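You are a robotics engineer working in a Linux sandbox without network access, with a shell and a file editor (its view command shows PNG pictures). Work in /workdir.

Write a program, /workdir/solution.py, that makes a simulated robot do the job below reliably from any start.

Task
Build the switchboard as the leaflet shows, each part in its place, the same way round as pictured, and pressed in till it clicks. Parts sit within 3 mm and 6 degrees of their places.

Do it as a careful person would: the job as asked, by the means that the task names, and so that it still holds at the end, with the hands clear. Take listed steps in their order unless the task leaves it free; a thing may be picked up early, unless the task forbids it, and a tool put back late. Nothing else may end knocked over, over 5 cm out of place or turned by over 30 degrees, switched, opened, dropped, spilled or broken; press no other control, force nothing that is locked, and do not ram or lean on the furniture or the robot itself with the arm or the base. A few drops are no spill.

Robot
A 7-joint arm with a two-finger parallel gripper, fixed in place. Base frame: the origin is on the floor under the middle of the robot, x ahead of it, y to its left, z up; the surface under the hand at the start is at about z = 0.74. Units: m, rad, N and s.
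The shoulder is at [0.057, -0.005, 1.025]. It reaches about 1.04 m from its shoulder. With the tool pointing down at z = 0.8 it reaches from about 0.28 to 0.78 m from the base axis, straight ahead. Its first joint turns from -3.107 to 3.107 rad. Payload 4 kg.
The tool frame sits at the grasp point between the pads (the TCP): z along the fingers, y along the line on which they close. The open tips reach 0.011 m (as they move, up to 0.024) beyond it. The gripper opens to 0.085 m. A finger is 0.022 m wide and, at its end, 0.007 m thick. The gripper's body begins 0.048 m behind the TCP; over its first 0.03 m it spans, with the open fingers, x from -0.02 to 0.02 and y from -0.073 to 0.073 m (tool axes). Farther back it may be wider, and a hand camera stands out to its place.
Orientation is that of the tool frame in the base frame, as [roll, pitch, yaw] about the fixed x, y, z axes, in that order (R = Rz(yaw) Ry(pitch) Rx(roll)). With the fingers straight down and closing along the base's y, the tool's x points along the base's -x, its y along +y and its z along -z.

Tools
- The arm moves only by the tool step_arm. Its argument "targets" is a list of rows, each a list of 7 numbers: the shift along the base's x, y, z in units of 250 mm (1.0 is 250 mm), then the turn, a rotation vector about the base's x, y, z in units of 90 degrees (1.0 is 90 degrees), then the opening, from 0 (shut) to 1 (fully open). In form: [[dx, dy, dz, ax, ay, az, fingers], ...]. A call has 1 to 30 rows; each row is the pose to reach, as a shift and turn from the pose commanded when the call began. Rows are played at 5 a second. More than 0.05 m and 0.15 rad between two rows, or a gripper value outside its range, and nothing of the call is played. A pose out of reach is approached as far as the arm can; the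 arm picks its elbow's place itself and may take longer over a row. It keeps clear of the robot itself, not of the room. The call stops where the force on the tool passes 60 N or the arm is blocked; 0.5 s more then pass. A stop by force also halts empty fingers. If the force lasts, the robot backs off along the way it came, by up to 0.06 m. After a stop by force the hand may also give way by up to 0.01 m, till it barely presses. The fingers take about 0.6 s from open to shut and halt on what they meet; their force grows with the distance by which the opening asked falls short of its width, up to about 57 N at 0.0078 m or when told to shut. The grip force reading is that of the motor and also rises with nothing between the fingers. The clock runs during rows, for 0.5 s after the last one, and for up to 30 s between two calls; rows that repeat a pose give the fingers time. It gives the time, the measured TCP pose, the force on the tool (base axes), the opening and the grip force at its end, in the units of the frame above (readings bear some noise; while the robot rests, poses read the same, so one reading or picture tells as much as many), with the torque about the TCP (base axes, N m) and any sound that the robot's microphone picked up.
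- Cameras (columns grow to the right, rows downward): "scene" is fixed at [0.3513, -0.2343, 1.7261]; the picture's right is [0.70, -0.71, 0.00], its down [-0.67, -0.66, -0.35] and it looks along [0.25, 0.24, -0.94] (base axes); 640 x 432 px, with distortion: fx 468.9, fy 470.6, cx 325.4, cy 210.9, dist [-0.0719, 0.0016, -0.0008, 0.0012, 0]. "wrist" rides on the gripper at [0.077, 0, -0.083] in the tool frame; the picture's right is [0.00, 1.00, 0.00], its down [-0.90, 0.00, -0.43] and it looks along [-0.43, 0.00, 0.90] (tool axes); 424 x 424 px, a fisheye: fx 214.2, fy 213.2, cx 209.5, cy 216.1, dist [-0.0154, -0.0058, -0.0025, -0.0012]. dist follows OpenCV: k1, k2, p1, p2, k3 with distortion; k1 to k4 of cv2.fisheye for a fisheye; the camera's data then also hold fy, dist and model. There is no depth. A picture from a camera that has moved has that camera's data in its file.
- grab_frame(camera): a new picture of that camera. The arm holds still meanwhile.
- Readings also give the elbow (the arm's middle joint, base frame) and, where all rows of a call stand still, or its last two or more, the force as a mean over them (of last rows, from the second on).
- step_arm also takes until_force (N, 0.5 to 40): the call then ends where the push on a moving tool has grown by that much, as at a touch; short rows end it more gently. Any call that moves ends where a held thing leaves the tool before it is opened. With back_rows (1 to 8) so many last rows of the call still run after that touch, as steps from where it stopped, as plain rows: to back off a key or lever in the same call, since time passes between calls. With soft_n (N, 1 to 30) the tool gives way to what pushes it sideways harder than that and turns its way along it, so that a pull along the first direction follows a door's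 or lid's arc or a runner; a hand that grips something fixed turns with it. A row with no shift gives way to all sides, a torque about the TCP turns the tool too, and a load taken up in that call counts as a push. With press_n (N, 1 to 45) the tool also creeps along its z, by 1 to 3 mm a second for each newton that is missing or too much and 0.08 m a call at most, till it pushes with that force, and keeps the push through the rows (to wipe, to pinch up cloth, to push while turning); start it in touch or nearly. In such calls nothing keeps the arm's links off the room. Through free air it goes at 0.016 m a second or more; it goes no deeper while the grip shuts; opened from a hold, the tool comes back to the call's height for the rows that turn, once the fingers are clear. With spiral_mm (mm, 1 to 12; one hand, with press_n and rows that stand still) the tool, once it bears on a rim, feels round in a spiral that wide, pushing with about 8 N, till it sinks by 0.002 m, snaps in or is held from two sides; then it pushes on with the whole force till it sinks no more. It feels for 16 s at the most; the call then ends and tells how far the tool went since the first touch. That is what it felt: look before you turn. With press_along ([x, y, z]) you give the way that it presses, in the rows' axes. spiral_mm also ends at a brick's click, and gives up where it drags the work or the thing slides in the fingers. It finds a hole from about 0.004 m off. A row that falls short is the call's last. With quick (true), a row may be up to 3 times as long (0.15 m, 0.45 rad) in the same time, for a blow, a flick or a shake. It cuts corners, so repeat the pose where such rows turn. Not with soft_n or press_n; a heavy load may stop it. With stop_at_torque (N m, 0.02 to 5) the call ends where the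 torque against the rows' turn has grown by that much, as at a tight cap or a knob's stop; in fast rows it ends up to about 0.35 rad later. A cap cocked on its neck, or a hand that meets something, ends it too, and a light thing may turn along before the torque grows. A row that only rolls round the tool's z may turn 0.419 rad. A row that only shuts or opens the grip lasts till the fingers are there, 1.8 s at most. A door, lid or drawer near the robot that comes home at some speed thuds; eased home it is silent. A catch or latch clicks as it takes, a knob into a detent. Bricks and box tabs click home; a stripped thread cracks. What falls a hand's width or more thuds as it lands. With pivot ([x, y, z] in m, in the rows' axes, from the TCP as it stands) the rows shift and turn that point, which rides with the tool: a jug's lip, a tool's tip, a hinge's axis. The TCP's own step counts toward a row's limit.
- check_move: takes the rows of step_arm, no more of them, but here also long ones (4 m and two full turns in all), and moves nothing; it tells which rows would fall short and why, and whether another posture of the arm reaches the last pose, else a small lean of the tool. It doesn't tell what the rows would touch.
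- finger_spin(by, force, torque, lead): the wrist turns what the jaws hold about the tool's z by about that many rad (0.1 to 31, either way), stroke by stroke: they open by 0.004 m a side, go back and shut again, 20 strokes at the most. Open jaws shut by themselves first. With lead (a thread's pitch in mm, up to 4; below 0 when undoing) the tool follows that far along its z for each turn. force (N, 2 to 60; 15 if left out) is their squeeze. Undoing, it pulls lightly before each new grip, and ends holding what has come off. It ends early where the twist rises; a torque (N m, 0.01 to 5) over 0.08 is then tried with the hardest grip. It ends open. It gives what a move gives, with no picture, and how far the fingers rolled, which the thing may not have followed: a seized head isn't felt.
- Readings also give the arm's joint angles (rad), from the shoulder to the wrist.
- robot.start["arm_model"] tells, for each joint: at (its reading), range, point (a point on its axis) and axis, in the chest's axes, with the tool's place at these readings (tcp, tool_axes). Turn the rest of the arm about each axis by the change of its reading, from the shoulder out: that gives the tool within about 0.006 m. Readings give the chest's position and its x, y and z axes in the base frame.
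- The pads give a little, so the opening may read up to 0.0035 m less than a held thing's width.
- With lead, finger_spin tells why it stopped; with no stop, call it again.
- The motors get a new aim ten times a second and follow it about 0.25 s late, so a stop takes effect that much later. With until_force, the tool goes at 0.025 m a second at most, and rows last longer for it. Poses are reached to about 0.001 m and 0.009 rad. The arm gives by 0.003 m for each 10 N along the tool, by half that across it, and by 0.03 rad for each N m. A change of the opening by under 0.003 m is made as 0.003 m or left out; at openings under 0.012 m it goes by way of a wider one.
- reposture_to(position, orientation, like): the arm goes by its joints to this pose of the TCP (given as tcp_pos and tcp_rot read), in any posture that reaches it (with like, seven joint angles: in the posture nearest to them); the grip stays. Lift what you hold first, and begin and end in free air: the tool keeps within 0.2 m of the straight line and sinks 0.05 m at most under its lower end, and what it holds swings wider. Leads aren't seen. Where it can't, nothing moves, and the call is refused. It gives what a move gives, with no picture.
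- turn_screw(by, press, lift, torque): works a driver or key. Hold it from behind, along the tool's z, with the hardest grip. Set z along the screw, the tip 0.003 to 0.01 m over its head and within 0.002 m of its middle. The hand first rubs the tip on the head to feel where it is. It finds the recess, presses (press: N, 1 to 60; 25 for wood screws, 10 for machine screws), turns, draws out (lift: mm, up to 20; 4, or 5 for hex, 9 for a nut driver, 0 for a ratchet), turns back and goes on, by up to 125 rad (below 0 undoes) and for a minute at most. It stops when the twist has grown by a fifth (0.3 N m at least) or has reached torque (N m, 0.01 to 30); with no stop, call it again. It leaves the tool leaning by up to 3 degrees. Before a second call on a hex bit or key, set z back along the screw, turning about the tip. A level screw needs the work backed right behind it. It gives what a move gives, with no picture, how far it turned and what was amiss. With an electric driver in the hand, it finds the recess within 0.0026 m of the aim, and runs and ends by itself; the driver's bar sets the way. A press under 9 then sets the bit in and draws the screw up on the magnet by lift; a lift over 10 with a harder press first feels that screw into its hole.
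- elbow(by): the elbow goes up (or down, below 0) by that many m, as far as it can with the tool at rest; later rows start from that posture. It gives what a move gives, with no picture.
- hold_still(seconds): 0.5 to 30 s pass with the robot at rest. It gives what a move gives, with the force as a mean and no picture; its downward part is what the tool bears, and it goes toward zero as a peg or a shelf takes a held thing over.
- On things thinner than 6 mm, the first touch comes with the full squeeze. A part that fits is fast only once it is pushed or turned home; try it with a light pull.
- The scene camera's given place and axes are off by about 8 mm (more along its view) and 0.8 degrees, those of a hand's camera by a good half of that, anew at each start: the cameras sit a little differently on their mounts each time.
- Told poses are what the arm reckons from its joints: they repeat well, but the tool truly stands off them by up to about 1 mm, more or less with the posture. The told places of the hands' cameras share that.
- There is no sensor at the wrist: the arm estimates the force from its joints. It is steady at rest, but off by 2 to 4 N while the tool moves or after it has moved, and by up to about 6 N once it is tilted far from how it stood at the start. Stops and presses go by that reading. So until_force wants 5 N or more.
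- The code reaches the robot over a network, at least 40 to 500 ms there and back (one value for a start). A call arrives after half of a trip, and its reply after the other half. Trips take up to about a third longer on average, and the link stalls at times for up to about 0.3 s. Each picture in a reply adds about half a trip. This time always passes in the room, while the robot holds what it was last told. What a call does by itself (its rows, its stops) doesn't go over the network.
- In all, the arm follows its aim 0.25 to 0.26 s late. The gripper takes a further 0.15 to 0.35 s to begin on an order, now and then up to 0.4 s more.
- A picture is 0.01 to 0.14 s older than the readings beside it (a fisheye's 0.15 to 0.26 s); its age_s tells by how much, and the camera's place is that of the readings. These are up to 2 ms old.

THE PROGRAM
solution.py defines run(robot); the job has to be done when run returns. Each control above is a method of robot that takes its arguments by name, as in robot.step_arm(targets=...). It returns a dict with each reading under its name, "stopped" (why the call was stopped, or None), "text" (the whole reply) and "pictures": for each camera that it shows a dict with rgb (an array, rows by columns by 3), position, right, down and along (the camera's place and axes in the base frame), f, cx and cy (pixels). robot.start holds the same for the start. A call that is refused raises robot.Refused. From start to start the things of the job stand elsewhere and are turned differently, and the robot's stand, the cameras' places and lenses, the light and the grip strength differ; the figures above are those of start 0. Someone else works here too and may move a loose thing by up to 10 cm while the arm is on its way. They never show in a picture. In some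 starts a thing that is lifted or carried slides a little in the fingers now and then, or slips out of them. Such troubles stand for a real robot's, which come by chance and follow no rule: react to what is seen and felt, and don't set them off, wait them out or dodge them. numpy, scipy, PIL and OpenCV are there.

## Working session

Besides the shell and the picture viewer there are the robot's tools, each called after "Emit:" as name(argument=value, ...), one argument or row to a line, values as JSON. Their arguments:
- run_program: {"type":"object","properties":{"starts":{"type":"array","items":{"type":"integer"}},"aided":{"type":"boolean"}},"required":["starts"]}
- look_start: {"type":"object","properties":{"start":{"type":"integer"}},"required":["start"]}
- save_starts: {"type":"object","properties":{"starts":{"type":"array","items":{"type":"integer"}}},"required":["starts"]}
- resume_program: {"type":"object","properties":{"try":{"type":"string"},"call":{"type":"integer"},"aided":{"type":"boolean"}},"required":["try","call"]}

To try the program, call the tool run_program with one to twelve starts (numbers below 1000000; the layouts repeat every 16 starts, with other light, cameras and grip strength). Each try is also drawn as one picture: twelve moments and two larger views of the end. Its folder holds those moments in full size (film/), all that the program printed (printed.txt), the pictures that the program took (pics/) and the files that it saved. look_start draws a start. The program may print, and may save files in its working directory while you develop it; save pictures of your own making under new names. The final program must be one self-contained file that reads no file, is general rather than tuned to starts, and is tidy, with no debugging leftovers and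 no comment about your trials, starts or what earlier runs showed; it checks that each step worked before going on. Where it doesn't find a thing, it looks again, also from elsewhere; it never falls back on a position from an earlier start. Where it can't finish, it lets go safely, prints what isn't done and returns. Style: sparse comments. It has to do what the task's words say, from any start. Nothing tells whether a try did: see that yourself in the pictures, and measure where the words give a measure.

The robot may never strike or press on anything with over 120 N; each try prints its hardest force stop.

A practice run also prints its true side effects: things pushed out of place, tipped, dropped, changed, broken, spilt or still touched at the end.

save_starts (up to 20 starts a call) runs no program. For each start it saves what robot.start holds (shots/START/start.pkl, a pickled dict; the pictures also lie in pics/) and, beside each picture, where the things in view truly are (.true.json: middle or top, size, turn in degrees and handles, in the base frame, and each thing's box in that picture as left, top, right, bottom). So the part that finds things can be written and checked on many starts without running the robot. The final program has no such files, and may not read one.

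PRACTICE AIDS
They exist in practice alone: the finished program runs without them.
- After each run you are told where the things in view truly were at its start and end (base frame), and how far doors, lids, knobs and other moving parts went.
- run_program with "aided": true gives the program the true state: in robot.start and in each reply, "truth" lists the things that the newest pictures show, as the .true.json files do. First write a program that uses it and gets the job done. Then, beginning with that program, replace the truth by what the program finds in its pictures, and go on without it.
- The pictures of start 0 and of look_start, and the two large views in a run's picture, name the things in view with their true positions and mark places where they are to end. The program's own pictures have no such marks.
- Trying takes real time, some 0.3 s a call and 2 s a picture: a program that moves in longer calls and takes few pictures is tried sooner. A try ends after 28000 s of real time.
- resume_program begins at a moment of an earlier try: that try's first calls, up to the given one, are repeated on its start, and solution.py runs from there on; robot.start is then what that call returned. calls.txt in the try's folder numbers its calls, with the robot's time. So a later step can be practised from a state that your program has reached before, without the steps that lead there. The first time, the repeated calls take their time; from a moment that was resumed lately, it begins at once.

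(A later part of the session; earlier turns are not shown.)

```bash
cd /workdir && ls && wc -l src/*.py && cat src/a_geometry.py src/b_arm.py
```

```text
cal.pkl
cam.py
collect_tail.py
data.py
dev.py
drift.py
kin.py
lib.py
m1.pkl
m2.pkl
m2.py
m3.py
meas.py
mk.sh
o1.txt
o2.txt
pics
runs
shots
solution.py
src
start0
stat.pkl
t1.py
t_cal.py
t_dim.py
t_find.py
t_ill.py
t_k.py
t_plan.py
t_room.py
t_sp.py
t_stat.py
t_w.py
tf.sh
things.pkl
util_head.py
v
  105 src/a_geometry.py
  174 src/b_arm.py
  202 src/c_models.py
  242 src/d_vision.py
  116 src/e_room.py
  114 src/f_search.py
  130 src/g_routes.py
  104 src/h_grips.py
 1187 total
"""Builds the switchboard from what the hand camera sees.

Lengths are in mm and poses are 4x4 matrices in the base frame. A part's own frame has its
z up and its y pointing away from the robot when it sits as the leaflet shows it.
"""
from functools import cache
from itertools import chain, product

import cv2
import numpy as np
from scipy import ndimage
from scipy.spatial.transform import Rotation

X, Y, Z = np.eye(3)
DOWN = np.diag([-1.0, 1.0, -1.0])
TABLE = 740.0


class Trouble(Exception):
    """A step went wrong and has to be tried anew."""


class Dropped(Trouble):
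    """The held part left the fingers."""


def turn(axis, degrees=1.0):
    return Rotation.from_rotvec(np.radians(np.multiply(axis, degrees))).as_matrix()


def turn_of(matrix):
    return np.degrees(Rotation.from_matrix(matrix).as_rotvec())


def pose(place=(0, 0, 0), axes=None):
    result = np.eye(4)
    result[:3, 3] = place
    if axes is not None:
        result[:3, :3] = axes
    return result


def inverse(frame):
    return np.linalg.inv(frame)


def shifted(frame, shift):
    return pose(shift) @ frame


def apply(frame, points):
    return np.asarray(points) @ np.swapaxes(frame[..., :3, :3], -1, -2) + frame[..., None, :3, 3]


def spot(frame, point):
    return frame[:3, :3] @ point + frame[:3, 3]


def gap(first, second):
    """Distance and angle between two poses."""
    return (np.linalg.norm(first[:3, 3] - second[:3, 3]),
            np.linalg.norm(turn_of(first[:3, :3] @ second[:3, :3].T)))


def wrap(degrees):
    return (degrees + 180) % 360 - 180


def heading(vector):
    return np.degrees(np.arctan2(vector[1], vector[0]))


def tool_axes(yaw, tilt=0.0):
    """The camera looks towards yaw; a tilt below zero puts it on top of the hand."""
    return turn(Z, yaw) @ turn(Y, -tilt) @ DOWN


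def yaw_and_lean(frame):
    axis = np.cross(-Z, frame[:3, 2])
    lean = axis * np.degrees(np.arctan2(np.linalg.norm(axis), -frame[2, 2])) / max(np.linalg.norm(axis), 1e-9)
    yaw = heading(-turn(-lean) @ frame[:3, 0])
    return yaw, turn(Z, -yaw) @ lean


def line(start, end, step=40.0, spin=None):
    """Poses from start to end; spin is the change of yaw if it is not the shortest."""
    (yaw, lean), (last_yaw, last_lean) = yaw_and_lean(start), yaw_and_lean(end)
    spin = wrap(last_yaw - yaw) if spin is None else spin
    shift = end[:3, 3] - start[:3, 3]
    swing = np.hypot(spin, np.linalg.norm(last_lean - lean))
    count = int(np.ceil(max(np.linalg.norm(shift) / step, swing / 7.0, 1e-3)))
    return [pose(start[:3, 3] + shift * s, turn(Z, yaw + spin * s) @ turn(lean + (last_lean - lean) * s) @ DOWN)
            for s in np.arange(1, count + 1) / count]


def grid(*axes):
    return np.stack(np.meshgrid(*axes, indexing='ij'), -1)


def corners(low, high):
    return np.array(list(product(*zip(low, high))), float)


def disc(radius):
    return cv2.getStructuringElement(cv2.MORPH_ELLIPSE, (2 * radius + 1,) * 2)


# ---------------------------------------------------------------- the arm

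FULL_OPENING = 85.0
WRIST_LENGTH = 309.5


def tip(opening):
    """How far the fingertips reach beyond the TCP."""
    return np.sqrt(57.15 ** 2 - (opening / 2 - 5.3) ** 2) - 32.6


def finger_boxes(opening):
    """Pads, their backs, knuckles and links as (low, high) in the tool frame."""
    side, end = opening / 2, tip(opening)
    boxes = [((-11, side, end - 38), (11, side + 7.5, end)),
             ((-11, side, end - 38), (11, side + 13, end - 18)),
             ((-20, side - 2, end - 56), (20, side + 31, end - 37)),
             ((-14, 0, -92), (14, min(side + 44, 73), end - 46))]
    return [np.sort(np.array(box) * [1, s, 1], axis=0) for box in boxes for s in (1, -1)]


def box_skin(low, high, step):
    points = grid(*[np.linspace(a, b, int(np.ceil((b - a) / step)) + 1) for a, b in zip(low, high)]).reshape(-1, 3)
    return points[((points == low) | (points == high)).any(1)]


@cache
def hand_points(opening):
    """Points on the pads, and points on the rest of the hand up to the wrist."""
    boxes = finger_boxes(opening)
    pads = np.vstack([box_skin(*box, 7.5) for box in boxes[:4]])
    boxes = boxes[4:] + [((-58, -18, -112), (-34, 18, -79)), ((40, -46, -160), (72, 46, -128)),
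                         ((60, -14, -114), (100, 14, -78))]
    angle, z = grid(np.radians(np.arange(0, 360, 22.5)), np.arange(-79, -330, -20)).reshape(-1, 2).T
    radius = np.where(z > -125, 38, 46)
    tube = np.c_[radius * np.cos(angle), radius * np.sin(angle), z]
    return np.float32(pads), np.float32(np.vstack([box_skin(*box, 15) for box in boxes] + [tube]))


class Kinematics:
    def __init__(self, start):
        model = start['arm_model']
        chest = pose(np.array(start['chest position']) * 1e3, np.array(start['chest axes']).T)
        self.at = np.array(model['at'])
        self.limit = np.array(model['range'])
        self.points = apply(chest, np.array(model['point']) * 1e3)
        axes = np.array(model['axis']) @ chest[:3, :3].T
        self.axes = axes / np.linalg.norm(axes, axis=1, keepdims=True)
        self.cross = np.cross(np.eye(3)[None], self.axes[:, None])
        self.tcp = chest @ pose(np.array(model['tcp']) * 1e3, np.array(model['tool_axes']).T)

    def forward(self, joints):
        """Tool poses, joint places and joint axes for rows of joint angles."""
        angle = (joints - self.at)[..., None, None]
        steps = np.tile(np.eye(4), (len(joints), 7, 1, 1))
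        steps[..., :3, :3] += np.sin(angle) * self.cross + (1 - np.cos(angle)) * (self.cross @ self.cross)
        steps[..., :3, 3] = self.points - np.einsum('njab,jb->nja', steps[..., :3, :3], self.points)
        for j in range(1, 7):
            steps[:, j] = steps[:, j - 1] @ steps[:, j]
        points = np.einsum('njab,jb->nja', steps[..., :3, :3], self.points) + steps[..., :3, 3]
        return steps[:, 6] @ self.tcp, points, np.einsum('njab,jb->nja', steps[..., :3, :3], self.axes)

    def allowed(self, joints):
        inside = (joints > self.limit[:, 0] + 0.08) & (joints < self.limit[:, 1] - 0.08)
        return inside.all(-1) & (joints[..., 3] > 0.3) & (np.abs(joints[..., 5]) > 0.15)

    def solve(self, poses, swivel):
        """Elbow-up joint angles with the third joint given, and which of them are usable."""
        wrist = poses[:, :3, 3] - WRIST_LENGTH * poses[:, :3, 2]
        joints = np.tile([0, 0.6, swivel, 1.3, 0, 0, 0.0], (len(poses), 1))
        joints[:, 0] = np.arctan2(wrist[:, 1], wrist[:, 0] - self.points[0, 0]) + 0.5 * swivel
        free = [0, 1, 3]
        for _ in range(14):
            _, points, axes = self.forward(joints)
            slope = np.cross(axes[:, free], points[:, 5:6] - points[:, free])
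            step = np.linalg.solve(slope @ slope.swapaxes(1, 2) + 30 * np.eye(3), slope @ (wrist - points[:, 5])[..., None])
            joints[:, free] += np.clip(step[..., 0], -0.4, 0.4)
            joints[:, 3] = np.clip(joints[:, 3], 0.2, 2.6)
        tool, points, axes = self.forward(joints)
        basis = np.stack([np.cross(axes[:, 5], axes[:, 4]), axes[:, 5], axes[:, 4]], 1)
        rest = basis @ poses[:, :3, :3] @ tool[:, :3, :3].swapaxes(1, 2) @ basis.swapaxes(1, 2)
        joints[:, 4] = np.arctan2(rest[:, 1, 2], rest[:, 0, 2])
        joints[:, 5] = np.arccos(np.clip(rest[:, 2, 2], -1, 1))
        joints[:, 6] = np.arctan2(rest[:, 2, 1], -rest[:, 2, 0])
        return joints, self.allowed(joints) & (np.linalg.norm(wrist - points[:, 5], axis=1) < 2)

    def follow(self, joints, poses):
        """The postures that the arm will take along these poses, or None if it can't."""
        postures = []
        for goal in poses:
            for _ in range(3):
                tool, points, axes = (a[0] for a in self.forward(joints[None]))
                error = np.r_[(goal[:3, 3] - tool[:3, 3]) * 1e-3, np.radians(turn_of(goal[:3, :3] @ tool[:3, :3].T))]
                slope = np.c_[np.cross(axes, tool[:3, 3] - points) * 1e-3, axes]
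                joints = joints + slope @ np.linalg.solve(slope.T @ slope + 1e-5 * np.eye(6), error)
            if np.abs(error).max() > 0.003 or not self.allowed(joints):
                return None
            postures.append(joints)
        return np.array(postures)


class Arm:
    def __init__(self, robot):
        self.robot = robot
        self.kinematics = Kinematics(robot.start)
        self.opening = FULL_OPENING
        self.holding = False
        self.clicks = 0
        self.read(robot.start)
        self.aim = self.tcp

    def read(self, reply):
        self.tcp = pose(np.array(reply['tcp_pos']) * 1e3, Rotation.from_euler('xyz', reply['tcp_rot']).as_matrix())
        self.joints = np.array(reply['joint angles'])
        self.force = np.array(reply['wrist_force'])
        self.width = reply['grip_width'] * 1e3
        self.stopped = reply.get('stopped') or ''
        heard = [row for row in reply.get('text', '').splitlines() if row.startswith('heard')]
        self.clicks += any('snap' in row or 'click' in row for row in heard)
        if self.stopped:
            self.aim = self.tcp
        if self.holding and ('left the tool' in self.stopped or self.width < 8):
            self.holding = False
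            raise Dropped('the part left the fingers')

    def send(self, poses, **options):
        rows = [[*(p[:3, 3] - self.aim[:3, 3]) / 250, *turn_of(p[:3, :3] @ self.aim[:3, :3].T) / 90,
                 min(self.opening / 85.5, 1.0)] for p in poses]
        reply = self.robot.step_arm(targets=np.round(rows, 6).tolist(), **options)
        self.aim = poses[-1]
        self.read(reply)

    def play(self, poses):
        """Moves through free air."""
        poses = list(poses) + [poses[-1]]
        for part in np.array_split(np.array(poses), -(-len(poses) // 24)):
            self.send(part)
            if self.stopped and 'left the tool' not in self.stopped:
                raise Trouble(self.stopped)
        distance, angle = gap(self.aim, self.tcp)
        share = 1.0 if distance > 1.6 or angle > 1.0 else 0.3
        self.aim = pose(self.aim[:3, 3] + share * (self.tcp[:3, 3] - self.aim[:3, 3]),
                        turn(share * turn_of(self.tcp[:3, :3] @ self.aim[:3, :3].T)) @ self.aim[:3, :3])

    def move(self, goal, step=40.0):
        for _ in range(3):
            self.play(line(self.aim, goal, step))
            distance, angle = gap(goal, self.tcp)
            if distance < 1.6 and angle < 1.0:
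                return
        raise Trouble('the arm does not get to its pose')

    def feel(self, goal, force=7.0):
        """Moves slowly and tells whether it touched something on the way."""
        self.send(line(self.aim, goal), until_force=force)
        return bool(self.stopped)

    def fingers(self, opening):
        self.opening, self.holding = opening, False
        self.send([self.aim] * 2)

    def push(self, force, rows=7, **options):
        self.send([self.aim] * rows, press_n=force, press_along=[0, 0, -1], **options)
        self.aim = pose((*self.aim[:2, 3], self.tcp[2, 3] - 0.3 * force), self.aim[:3, :3])

    def reposture(self, goal, joints):
        self.aim = goal
        self.read(self.robot.reposture_to(position=(goal[:3, 3] * 1e-3).tolist(), like=joints.tolist(),
                                          orientation=Rotation.from_matrix(goal[:3, :3]).as_euler('xyz').tolist()))
        if self.stopped or gap(goal, self.tcp)[0] > 5:
            self.aim = self.tcp
            raise Trouble('the arm did not change its posture')
```

```bash
cd /workdir && cat src/c_models.py src/d_vision.py
```

```text
# ---------------------------------------------------------------- the parts

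# Brightness, coolness and tint against the table's wood: of faces turned up, of the others, and their spread.
PAINTS = {
    'wood': ((0.02, 0.03, 0.02), (-0.25, -0.07, -0.03), (0.13, 0.1, 0.035)),
    'birch': ((0.35, 0.08, -0.14), (0.3, 0.0, -0.18), (0.13, 0.1, 0.035)),
    'any': ((0.4, 0.45, -0.02), (-0.3, 0.4, 0.0), (0.5, 0.35, 0.15)),
    'white': ((0.98, 0.55, -0.03), (0.38, 0.47, -0.01), (0.17, 0.06, 0.03)),
    'grey': ((0.51, 0.6, -0.01), (0.08, 0.54, 0.0), (0.15, 0.06, 0.03)),
    'body': ((0.06, 0.6, 0.0), (-0.5, 0.45, 0.02), (0.15, 0.09, 0.035)),
    'black': ((-0.32, 0.55, -0.02), (-0.78, 0.36, 0.01), (0.16, 0.11, 0.04)),
    'blue': ((0.25, 1.45, 0.11), (-0.24, 1.3, 0.2), (0.17, 0.28, 0.08)),
    'red': ((0.03, -0.56, 0.9), (-0.5, -0.65, 0.68), (0.17, 0.22, 0.2)),
    'orange': ((0.0, -0.7, 0.62), (-0.45, -0.85, 0.5), (0.22, 0.22, 0.15)),
    'gold': ((0.52, -0.16, -0.36), (-0.08, -0.24, -0.35), (0.18, 0.11, 0.08)),
    'brass': ((0.3, -0.27, -0.48), (-0.15, -0.27, -0.42), (0.2, 0.14, 0.1)),
    'rim': ((-0.28, 0.12, -0.16), (-0.7, 0.18, -0.01), (0.14, 0.2, 0.09)),
    'slate': ((0.32, 0.64, -0.01), (-0.42, 0.52, 0.01), (0.17, 0.06, 0.03)),
    'cream': ((0.73, 0.43, -0.09), (0.26, 0.34, -0.12), (0.22, 0.05, 0.03)),
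}
PAINT = {name: index for index, name in enumerate(PAINTS)}
DIRECTIONS = np.array([turn(Z, 137.5 * i) @ turn(Y, np.degrees(np.arccos(1 - (i + 0.5) / 60))) @ Z
                       for i in range(120)])


class Solid:
    """A convex prism of one paint."""

    def __init__(self, outline, bottom, top, paint, frame=np.eye(4)):
        self.paint = PAINT[paint]
        self.lower = apply(frame, np.c_[outline, np.full(len(outline), bottom)])
        self.up = frame[:3, 2]
        self.upper = self.lower + self.up * (top - bottom)
        self.thin = top - bottom < 0.5
        sides = np.cross(np.roll(self.lower, -1, 0) - self.lower, self.up)
        self.normals = np.vstack([sides / np.linalg.norm(sides, axis=1, keepdims=True), self.up, -self.up])
        self.offsets = (self.normals * np.vstack([self.lower, self.upper[0], self.lower[0]])).sum(1)

    def faces(self):
        """Quadrilaterals that cover the surface, each with its normal."""
        count = len(self.lower)
        for i in range(count // 2 - 1):
            ring = [i, i + 1, count - 2 - i, count - 1 - i]
            yield self.upper[ring], self.up
            if not self.thin:
                yield self.lower[ring], -self.up
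        for i in range(0 if self.thin else count):
            yield np.vstack([self.lower[[i - 1, i]], self.upper[[i, i - 1]]]), self.normals[(i - 1) % count]

    def edges(self):
        """Edges, each with the normals of its two faces."""
        count = len(self.lower)
        for i in range(count):
            side = self.normals[(i - 1) % count]
            yield self.upper[i - 1], self.upper[i], side, self.up
            if not self.thin:
                yield self.lower[i - 1], self.lower[i], side, -self.up
                yield self.lower[i], self.upper[i], side, self.normals[i]


def block(width, length, bottom, top, paint, at=(0, 0), frame=np.eye(4)):
    outline = np.array([[-1, -1], [1, -1], [1, 1], [-1, 1]]) * [width / 2, length / 2] + at
    return Solid(outline, bottom, top, paint, frame)


def peg(diameter, bottom, top, paint, at=(0, 0), frame=np.eye(4)):
    angles = np.linspace(0, 2 * np.pi, 20 if diameter > 10 else 8, endpoint=False)
    radius = diameter / 2 / np.sqrt(np.cos(angles[1] / 2))
    return Solid(np.c_[np.cos(angles), np.sin(angles)] * radius + at, bottom, top, paint, frame)


def shares(length, step):
    count = max(1, round(length / step))
    return (np.arange(count) + 0.5) / count


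class Model:
    """Samples of the surface and the edges of a set of solids."""

    def __init__(self, solids, step):
        self.solids = solids
        self.planes = np.vstack([s.normals for s in solids])
        self.offsets = np.concatenate([s.offsets for s in solids])
        self.starts = np.cumsum([0] + [len(s.offsets) for s in solids[:-1]])
        self.vertices = np.vstack([np.vstack([s.lower, s.upper]) for s in solids])
        self.low, self.high = self.vertices.min(0), self.vertices.max(0)
        self.middle = (self.low + self.high) / 2
        self.sample_surface(step)
        self.sample_edges(step * 0.4)
        faces = [(np.linspace(quad, np.roll(quad, -1, 0), 6, endpoint=False, axis=1).reshape(-1, 3), normal, solid.paint)
                 for solid in solids for quad, normal in solid.faces()]
        self.outlines, self.face_normals, self.face_paints = map(np.array, zip(*faces))

    def sample_surface(self, step):
        rows = []
        for solid in self.solids:
            for (a, b, c, d), normal in solid.faces():
                s, t = grid(shares(np.linalg.norm(b - a), step), shares(np.linalg.norm(d - a), step)).reshape(-1, 2, 1).swapaxes(0, 1)
                points = (a + (b - a) * s) * (1 - t) + (d + (c - d) * s) * t
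                area = np.linalg.norm(np.cross(c - a, d - b)) / 2 / len(points)
                rows.append(np.c_[points, np.tile([*normal, area, solid.paint], (len(points), 1))])
        rows = np.vstack(rows).astype(np.float32)
        rows = rows[~self.inside(rows[:, :3] + 0.1 * rows[:, 3:6]).any(1)]
        self.points, self.normals, self.paints = rows[:, :3], rows[:, 3:6], rows[:, 7].astype(np.int32)
        self.depths = (self.points * self.normals).sum(1)
        self.exposed = rows[:, 6] * np.array([~self.hides(self.points, eye) | (self.normals @ eye < self.depths)
                                              for eye in self.middle + 250 * DIRECTIONS])

    def sample_edges(self, step):
        rows = []
        paints = np.array([s.paint for s in self.solids])
        for solid in self.solids:
            for a, b, first, second in solid.edges():
                length = np.linalg.norm(b - a)
                points = a + (b - a) * shares(length, step)[:, None]
                probes = [self.inside(points + 0.1 * way) for way in (first - second, second - first, first + second)]
                seam = (np.any(probes, 0) & (paints == solid.paint)).any(1) | (probes[0].any(1) & probes[1].any(1))
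                rows.append(np.c_[points, np.tile([*(b - a) / length, *first, *second], (len(points), 1))][~seam])
        self.edges = np.vstack(rows).reshape(-1, 4, 3)

    def inside(self, points):
        return np.maximum.reduceat(points @ self.planes.T - self.offsets, self.starts, 1) < 0

    def hides(self, points, eye):
        """Which points the solids hide from the eye."""
        slope = (eye - points) @ self.planes.T
        reach = (self.offsets - 0.1 - points @ self.planes.T) / np.where(slope == 0, 1e-9, slope)
        enter = np.maximum.reduceat(np.where(slope < 0, reach, 0), self.starts, 1)
        leave = np.minimum.reduceat(np.where(slope >= 0, reach, 1), self.starts, 1)
        return (leave > np.maximum(enter, 0)).any(1)


def module(width, paint, *details):
    return Model([block(width - 3, 37.8, 0, 20, 'body'), block(width, 44.3, 20, 32, paint), *details], 4.0)


def rocker(paint, mark, length):
    frame = pose((0, 0, 33.6), turn(X, 3.7))
    return block(18, 40, -3, 0, paint, frame=frame), block(14, length, 0, 0.2, mark, (0, 18 - length / 2), frame)


def plate(width, length, paint, columns, inner, outer):
    """A plate with two rows of openings; columns are their limits along x."""
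    limits = np.reshape([-width / 2, *columns, width / 2], (-1, 2))
    bars = [block(b - a, outer - inner, 0, 8, paint, ((a + b) / 2, side * (inner + outer) / 2))
            for a, b in limits for side in (1, -1)]
    rims = [block(width, length / 2 - outer, 0, 8, paint, (0, side * (length / 2 + outer) / 2)) for side in (1, -1)]
    return Model([block(width, 2 * inner, 0, 8, paint), *rims, *bars], 6.0)


COLUMNS = -56.25 + 22.5 * np.arange(4)
WIDE_COLUMN, ROW = 45.0, 36.0
MODELS = {
    'box': Model([block(177, 143, 0, 3, 'cream'),
                  *[block(184, 3.5, 0, 45, 'cream', (0, side * 73.25)) for side in (1, -1)],
                  *[block(3.5, 143, 0, 45, 'cream', (side * 90.25, 0)) for side in (1, -1)]], 9.0),
    'gland': Model([peg(17, 75, 90, 'orange', (-45, 18), pose(axes=turn(X, 90)))], 4.0),
    'frame': plate(175, 141, 'slate', [*np.add.outer(COLUMNS, [-9.9, 9.9]).ravel(), 23.85, 66.15], 16.5, 55.5),
    'cover': plate(184, 150, 'gold', [-68.4, 68.4], 12.9, 59.1),
    'switch': module(21.7, 'white', *rocker('white', 'red', 8)),
    'bell push': module(21.7, 'blue', *rocker('blue', 'white', 9)),
    'lamp': module(21.7, 'red', block(13, 30, 32, 34, 'orange')),
    'fuse': module(21.7, 'black', peg(15, 32, 34, 'grey')),
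    'dimmer': module(44.3, 'grey', peg(6, 32, 42, 'grey'),
                     *[peg(3.6, 32, 32.2, 'white', turn(Z, a)[:2, 0] * 17) for a in range(0, 360, 45)]),
    'socket': module(44.3, 'white', peg(8, 32, 32.2, 'black', (0, 11)),
                     *[peg(6, 32, 32.2, 'black', (side * 9, -9)) for side in (1, -1)]),
    'knob': Model([peg(24, 0, 14.8, 'rim'), peg(19, 14.8, 15, 'brass')], 3.0),
}
PLATES, WIDE = ('frame', 'cover'), ('dimmer', 'socket')
SMALL = tuple(kind for kind in MODELS if kind not in ('box', 'gland', *PLATES))
SYMMETRY = {'box': 2, 'cover': 2, 'lamp': 2, 'fuse': 2, 'dimmer': 2, 'knob': 12}


def attitudes(kind):
    """The ways in which a part can rest, upright first."""
    if kind == 'knob':
        return [np.eye(3), turn(Y, 90), turn(X, 180)]
    if kind in SMALL:
        return [np.eye(3), turn(Y, 85.7), turn(Y, -85.7), turn(X, 80.8), turn(X, -80.8), turn(X, 180)]
    return [np.eye(3)]


def resting(kind, axes, place):
    """The pose of a part with these axes whose middle is over the place and whose lowest point is at it."""
    model = MODELS[kind]
    return pose(place - np.r_[(axes @ model.middle)[:2], (model.vertices @ axes[2]).min()], axes)


class Thing:
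    def __init__(self, kind, frame):
        self.kind, self.model, self.frame = kind, MODELS[kind], frame

    @property
    def middle(self):
        return spot(self.frame, self.model.middle)

    @property
    def top(self):
        return apply(self.frame, self.model.vertices)[:, 2].max()


# ---------------------------------------------------------------- seeing

def twists(rows):
    """Poses from rows of a shift and a rotation vector in degrees."""
    rows = np.atleast_2d(rows)
    frames = np.tile(np.eye(4), (len(rows), 1, 1))
    frames[:, :3, :3], frames[:, :3, 3] = turn(rows[:, 3:]), rows[:, :3]
    return frames


class View:
    """A picture of the hand camera, sorted by paint."""

    def __init__(self, picture, opening, mount):
        self.told = pose(np.array(picture['position']) * 1e3,
                         np.array([picture['right'], picture['down'], picture['along']]).T)
        self.focal = np.array([picture['f'], picture.get('fy', picture['f'])], np.float32)
        self.centre = np.array([picture['cx'], picture['cy']], np.float32)
        angles = np.linspace(0.01, 1.3, 40)
        stretch = angles * np.polyval([*picture['dist'][3::-1], 1], angles ** 2) / np.sin(angles)
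        self.stretch = np.polyfit(np.cos(angles), stretch, 5).astype(np.float32)
        self.rgb, self.opening = picture['rgb'], opening
        self.size = np.array(self.rgb.shape[1::-1])
        self.mount(mount)
        self.sort_paints()

    def mount(self, mount):
        """Takes over the camera's place on the hand, and masks the fingers."""
        self.frame = self.told @ mount.error
        self.back = inverse(self.frame)
        lit = np.zeros(self.size[::-1], np.uint8)
        cv2.circle(lit, np.round(self.centre).astype(int), int(self.focal[0] * 1.05), 1, -1)
        from_tool = inverse(mount.told @ mount.error)
        for box in finger_boxes(self.opening):
            outline = np.round(self.pixels(apply(from_tool, box_skin(*box, 12)))).astype(np.int32)
            cv2.fillConvexPoly(lit, cv2.convexHull(outline), 0)
        self.seen = cv2.erode(lit, disc(mount.doubt), borderValue=0) > 0

    def colours(self):
        """Brightness, coolness and tint of each pixel, relative to the table's wood around it."""
        logs = np.log(cv2.GaussianBlur(self.rgb.astype(np.float32), (0, 0), 0.7) + 8)
        colours = logs @ np.array([[1 / 3, -1, 1], [1 / 3, 0, -2], [1 / 3, 1, 1]], np.float32)
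        wooden = self.seen & (np.abs(colours[..., 1] + 0.6) < 0.3) & (np.abs(colours[..., 2]) < 0.2)
        colours -= np.median(colours[wooden if wooden.sum() > 1000 else self.seen][::5], 0)
        wooden = np.float32(self.seen & (np.abs(colours[..., 1]) < 0.25) & (np.abs(colours[..., 2]) < 0.08))
        light, share = (cv2.GaussianBlur(layer, (0, 0), 20) for layer in (colours[..., 0] * wooden, wooden))
        colours[..., 0] -= 0.9 * light / (share + 0.03)
        return colours

    def sort_paints(self):
        """Keeps eight times the log-likelihood of each paint, lit and shaded, at each pixel."""
        planes = np.moveaxis(self.colours(), 2, 0).copy()
        self.likeness = np.empty((len(PAINTS), 2, *planes.shape[1:]), np.int8)
        for maps, (lit, shaded, spread) in zip(self.likeness, PAINTS.values()):
            for k, (mean, widths) in enumerate([(lit, spread), (shaded, [1.6 * w for w in spread])]):
                distance = sum(((plane - m) / w) ** 2 for plane, m, w in zip(planes, mean, widths))
                maps[k] = np.maximum(-36 * np.log1p(distance / 6) - 8 * np.log(np.prod(widths)), -70)
        self.explain([])

    def shows(self, paint):
        return self.likeness[PAINT[paint]].max(0)

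    def explain(self, things):
        """Sets how likely each pixel is without the thing that is looked for."""
        faces = []
        for thing in things:
            model = thing.model
            outlines, normals = apply(thing.frame, model.outlines), model.face_normals @ thing.frame[:3, :3].T
            points = apply(self.back, outlines)
            front = (((self.frame[:3, 3] - outlines[:, 0]) * normals).sum(1) > 0) & (points[..., 2].max(1) > 0)
            faces += zip(outlines[front, :, 2].mean(1), (2 * model.face_paints + (normals[:, 2] < 0.5))[front].tolist(),
                         np.round(self.pixels(points[front])).astype(np.int32))
        labels = np.zeros(self.seen.shape, np.uint8)
        for _, label, outline in sorted(faces, key=lambda face: face[0]):
            cv2.fillPoly(labels, [outline], label)
        self.usual = np.maximum(np.maximum(self.shows('wood'), self.shows('birch') - 12), self.shows('any') - 8)
        for label in {face[1] for face in faces}:
            area = cv2.dilate(np.uint8(labels == label), disc(2)) > 0
            np.maximum(self.usual, self.likeness[label // 2, label % 2], out=self.usual, where=area)

    def project(self, x, y, z):
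        """Columns and rows at which points of the camera's frame appear, and one over their distances."""
        nearness = 1 / np.sqrt(x * x + y * y + z * z)
        cosine = z * nearness
        scale = self.stretch[0] * cosine
        for factor in self.stretch[1:-1]:
            scale += factor
            scale *= cosine
        scale = (scale + self.stretch[-1]) * nearness
        return x * scale * self.focal[0] + self.centre[0], y * scale * self.focal[1] + self.centre[1], nearness

    def pixels(self, points):
        return np.stack(self.project(*np.moveaxis(points, -1, 0))[:2], -1)

    def cells(self, points):
        columns, rows, _ = self.project(*np.moveaxis(points, -1, 0))
        return self.cell(rows, 1), self.cell(columns, 0)

    def cell(self, coordinates, axis):
        return np.clip(coordinates + 0.5, 0, float(self.size[axis] - 1)).astype(np.int32)

    def evidence(self, model, placed):
        """How well the model explains its pixels at each of these poses, and how many they are."""
        placed = placed.astype(np.float32)
        eyes = -np.einsum('hab,ha->hb', placed[:, :3, :3], placed[:, :3, 3])
        areas = np.maximum(eyes @ model.normals.T - model.depths, 0) * model.exposed[((eyes - model.middle) @ DIRECTIONS.T).argmax(1)]
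        used = np.nonzero(areas.any(0))[0]
        points = model.points[used].T
        columns, rows, nearness = self.project(*(placed[:, k, :3] @ points + placed[:, k, 3:] for k in range(3)))
        cells = self.cell(rows, 1) * int(self.size[0]) + self.cell(columns, 0)
        weights = areas[:, used] * self.seen.take(cells) * nearness * nearness * nearness * self.focal[0] ** 2
        shaded = self.frame[2, :3].astype(np.float32) @ placed[:, :3, :3] @ model.normals[used].T < 0.5
        odds = self.likeness.take((2 * model.paints[used] + shaded) * self.seen.size + cells) - self.usual.take(cells).astype(np.float32)
        return np.einsum('hn,hn->h', weights, np.clip(odds, -24, 24)) / 24, weights.sum(1)

    def match(self, model, placed, reach, others=()):
        """Pairs the model's visible edge points with the picture's edges near them."""
        eye = inverse(placed)[:3, 3]
        points, along, first, second = model.edges.swapaxes(0, 1)
        front = [((eye - points) * normal).sum(1) > 0 for normal in (first, second)]
        keep = (front[0] ^ front[1]) | (front[0] & ((first * second).sum(1) < 0.5))
        keep &= self.seen[self.cells(apply(placed, points))]
        points, along = points[keep], along[keep]
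        keep = ~model.hides(points, eye)
        for model_in_way, placed_in_way in others:
            within = inverse(placed_in_way)
            keep &= ~model_in_way.hides(apply(within @ placed, points), within[:3, 3])
        points, along = points[keep], along[keep]
        if not len(points):
            return points, np.zeros((0, 2)), np.zeros((0, 2)), np.zeros(0)
        pixels = self.pixels(apply(placed, points))
        along = self.pixels(apply(placed, points + 0.3 * along)) - pixels
        along /= np.linalg.norm(along, axis=1, keepdims=True) + 1e-9
        across = along[:, ::-1] * [1, -1]
        steps = np.arange(-reach - 1.5, reach + 1.6, 0.25)
        image = np.sqrt(self.rgb.astype(np.float32) + 4)
        probes = (pixels[:, None] + across[:, None] * steps[:, None]).astype(np.float32)
        profile = sum(cv2.remap(image, probes + np.float32(k * along[:, None]), None, cv2.INTER_CUBIC) for k in (-1.3, 0, 1.3))
        slope = np.linalg.norm(ndimage.gaussian_filter1d(profile, 2.2, axis=1, order=1), axis=2) * 4 / 3
        before, middle, after = slope[:, :-2], slope[:, 1:-1], slope[:, 2:]
        offsets = steps[1:-1] + 0.125 * (before - after) / np.minimum(before - 2 * middle + after, -1e-6)
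        merit = ((middle > before) & (middle >= after) & (np.abs(steps[1:-1]) <= reach)) \
            * np.minimum(middle, 1.2) * np.exp(-(steps[1:-1] / reach) ** 2)
        best = np.arange(len(points)), merit.argmax(1)
        weights = np.clip((middle[best] - 0.2) / 0.6, 0, 1) * (merit[best] > 0)
        return points, pixels + across * (offsets[best] * (weights > 0))[:, None], across, weights


def climb(score, start, steps, rounds=5):
    """Pattern search from several starting rows at once."""
    rows = np.array(start, float)
    moves = np.diag(steps)[np.nonzero(steps)[0]]
    moves = np.vstack([moves, -moves])
    best, scale = score(rows), np.ones(len(rows))
    for _ in range(10 * rounds):
        busy = np.nonzero(scale > 0.5 ** rounds)[0]
        if not len(busy):
            break
        trials = rows[busy, None] + moves * scale[busy, None, None]
        values = score(trials.reshape(-1, rows.shape[1])).reshape(len(busy), -1)
        gains = np.maximum(values - best[busy, None], 0)
        joint = rows[busy] + (gains / (gains.max(1, keepdims=True) + 1e-9)) @ moves * scale[busy, None]
        trials, values = np.concatenate([trials, joint[:, None]], 1), np.c_[values, score(joint)]
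        better = values.max(1) > best[busy]
        rows[busy[better]] = trials[np.arange(len(busy)), values.argmax(1)][better]
        best[busy[better]] = values.max(1)[better]
        scale[busy[~better]] /= 2
    return rows, best


def fit_edges(things, views, about, spread, reaches, others=()):
    """Moves things as one body about a frame till their edges meet those in the pictures.

    The spread is that of six motions of the body and, if given, of six of the camera. Returns both
    motions and the share of the edges that were met.
    """
    spread = np.r_[spread, np.zeros(12 - len(spread))]
    free = np.nonzero(spread)[0]
    stiffness = np.diag(1 / spread[free] ** 2)

    def motions(row):
        body, camera = twists(row.reshape(2, 6))
        return about @ body @ inverse(about), camera

    def placing(row):
        body, camera = motions(row)
        return [[inverse(camera) @ view.back @ body @ thing.frame for thing in things] for view in views]

    def misses(row):
        return np.concatenate([((view.pixels(apply(placed, points)) - found) * across).sum(1)
                               for (view, points, found, across, _), placed in zip(pairs, chain(*placing(row)))])

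    row = np.zeros(12)
    for reach in reaches:
        pairs = []
        for view, poses in zip(views, placing(row)):
            bodies = [(thing.model, placed) for thing, placed in zip(things, poses)]
            fixed = [(other.model, view.back @ other.frame) for other in others]
            pairs += [(view, *view.match(*body, reach, bodies[:i] + bodies[i + 1:] + fixed)) for i, body in enumerate(bodies)]
        weights = np.concatenate([pair[4] for pair in pairs])
        miss = misses(row)
        slope = np.array([misses(row + 0.01 * unit) - miss for unit in np.eye(12)[free]]).T / 0.01
        change = np.zeros(len(free))
        for _ in range(6):
            trust = weights / (1 + ((miss + slope @ change) / max(0.4, reach / 4)) ** 2)
            change = -np.linalg.solve(slope.T * trust @ slope + stiffness, slope.T * trust @ miss + stiffness @ row[free])
        row[free] += change
    return *motions(row), (weights * (np.abs(miss + slope @ change) < 0.8)).sum() / max(len(weights), 20)


def evidence(model, views, frames):
    """The summed evidence of the views for each pose, and its mean per pixel."""
    total, area = np.sum([view.evidence(model, view.back @ frames) for view in views], 0)
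    return total, total / np.maximum(area, 50)


def settle(model, views, frames, steps, rounds=4, axes=None):
    """Shifts and turns each pose about the model's middle to where the evidence is greatest."""
    middles = np.array([pose(spot(frame, model.middle), axes) for frame in frames])
    local = inverse(middles) @ frames

    def poses(rows):
        index = rows[:, 6].astype(int)
        return middles[index] @ twists(rows[:, :6]) @ local[index]

    def score(rows):
        return evidence(model, views, poses(rows))[0] - 1e6 * (np.linalg.norm(rows[:, :3], axis=1) > 3.5 * steps[0])

    rows, best = climb(score, np.c_[np.zeros((len(frames), 6)), np.arange(len(frames))], [*steps, 0], rounds)
    return poses(rows), best


class Mount:
    """Where the camera is told to sit on the hand, and how far off that is."""

    def __init__(self, picture, tcp):
        axes = np.array([picture['right'], picture['down'], picture['along']]).T
        self.told = inverse(tcp) @ pose(np.array(picture['position']) * 1e3, axes)
        self.error = np.eye(4)
        self.doubt = 22
```

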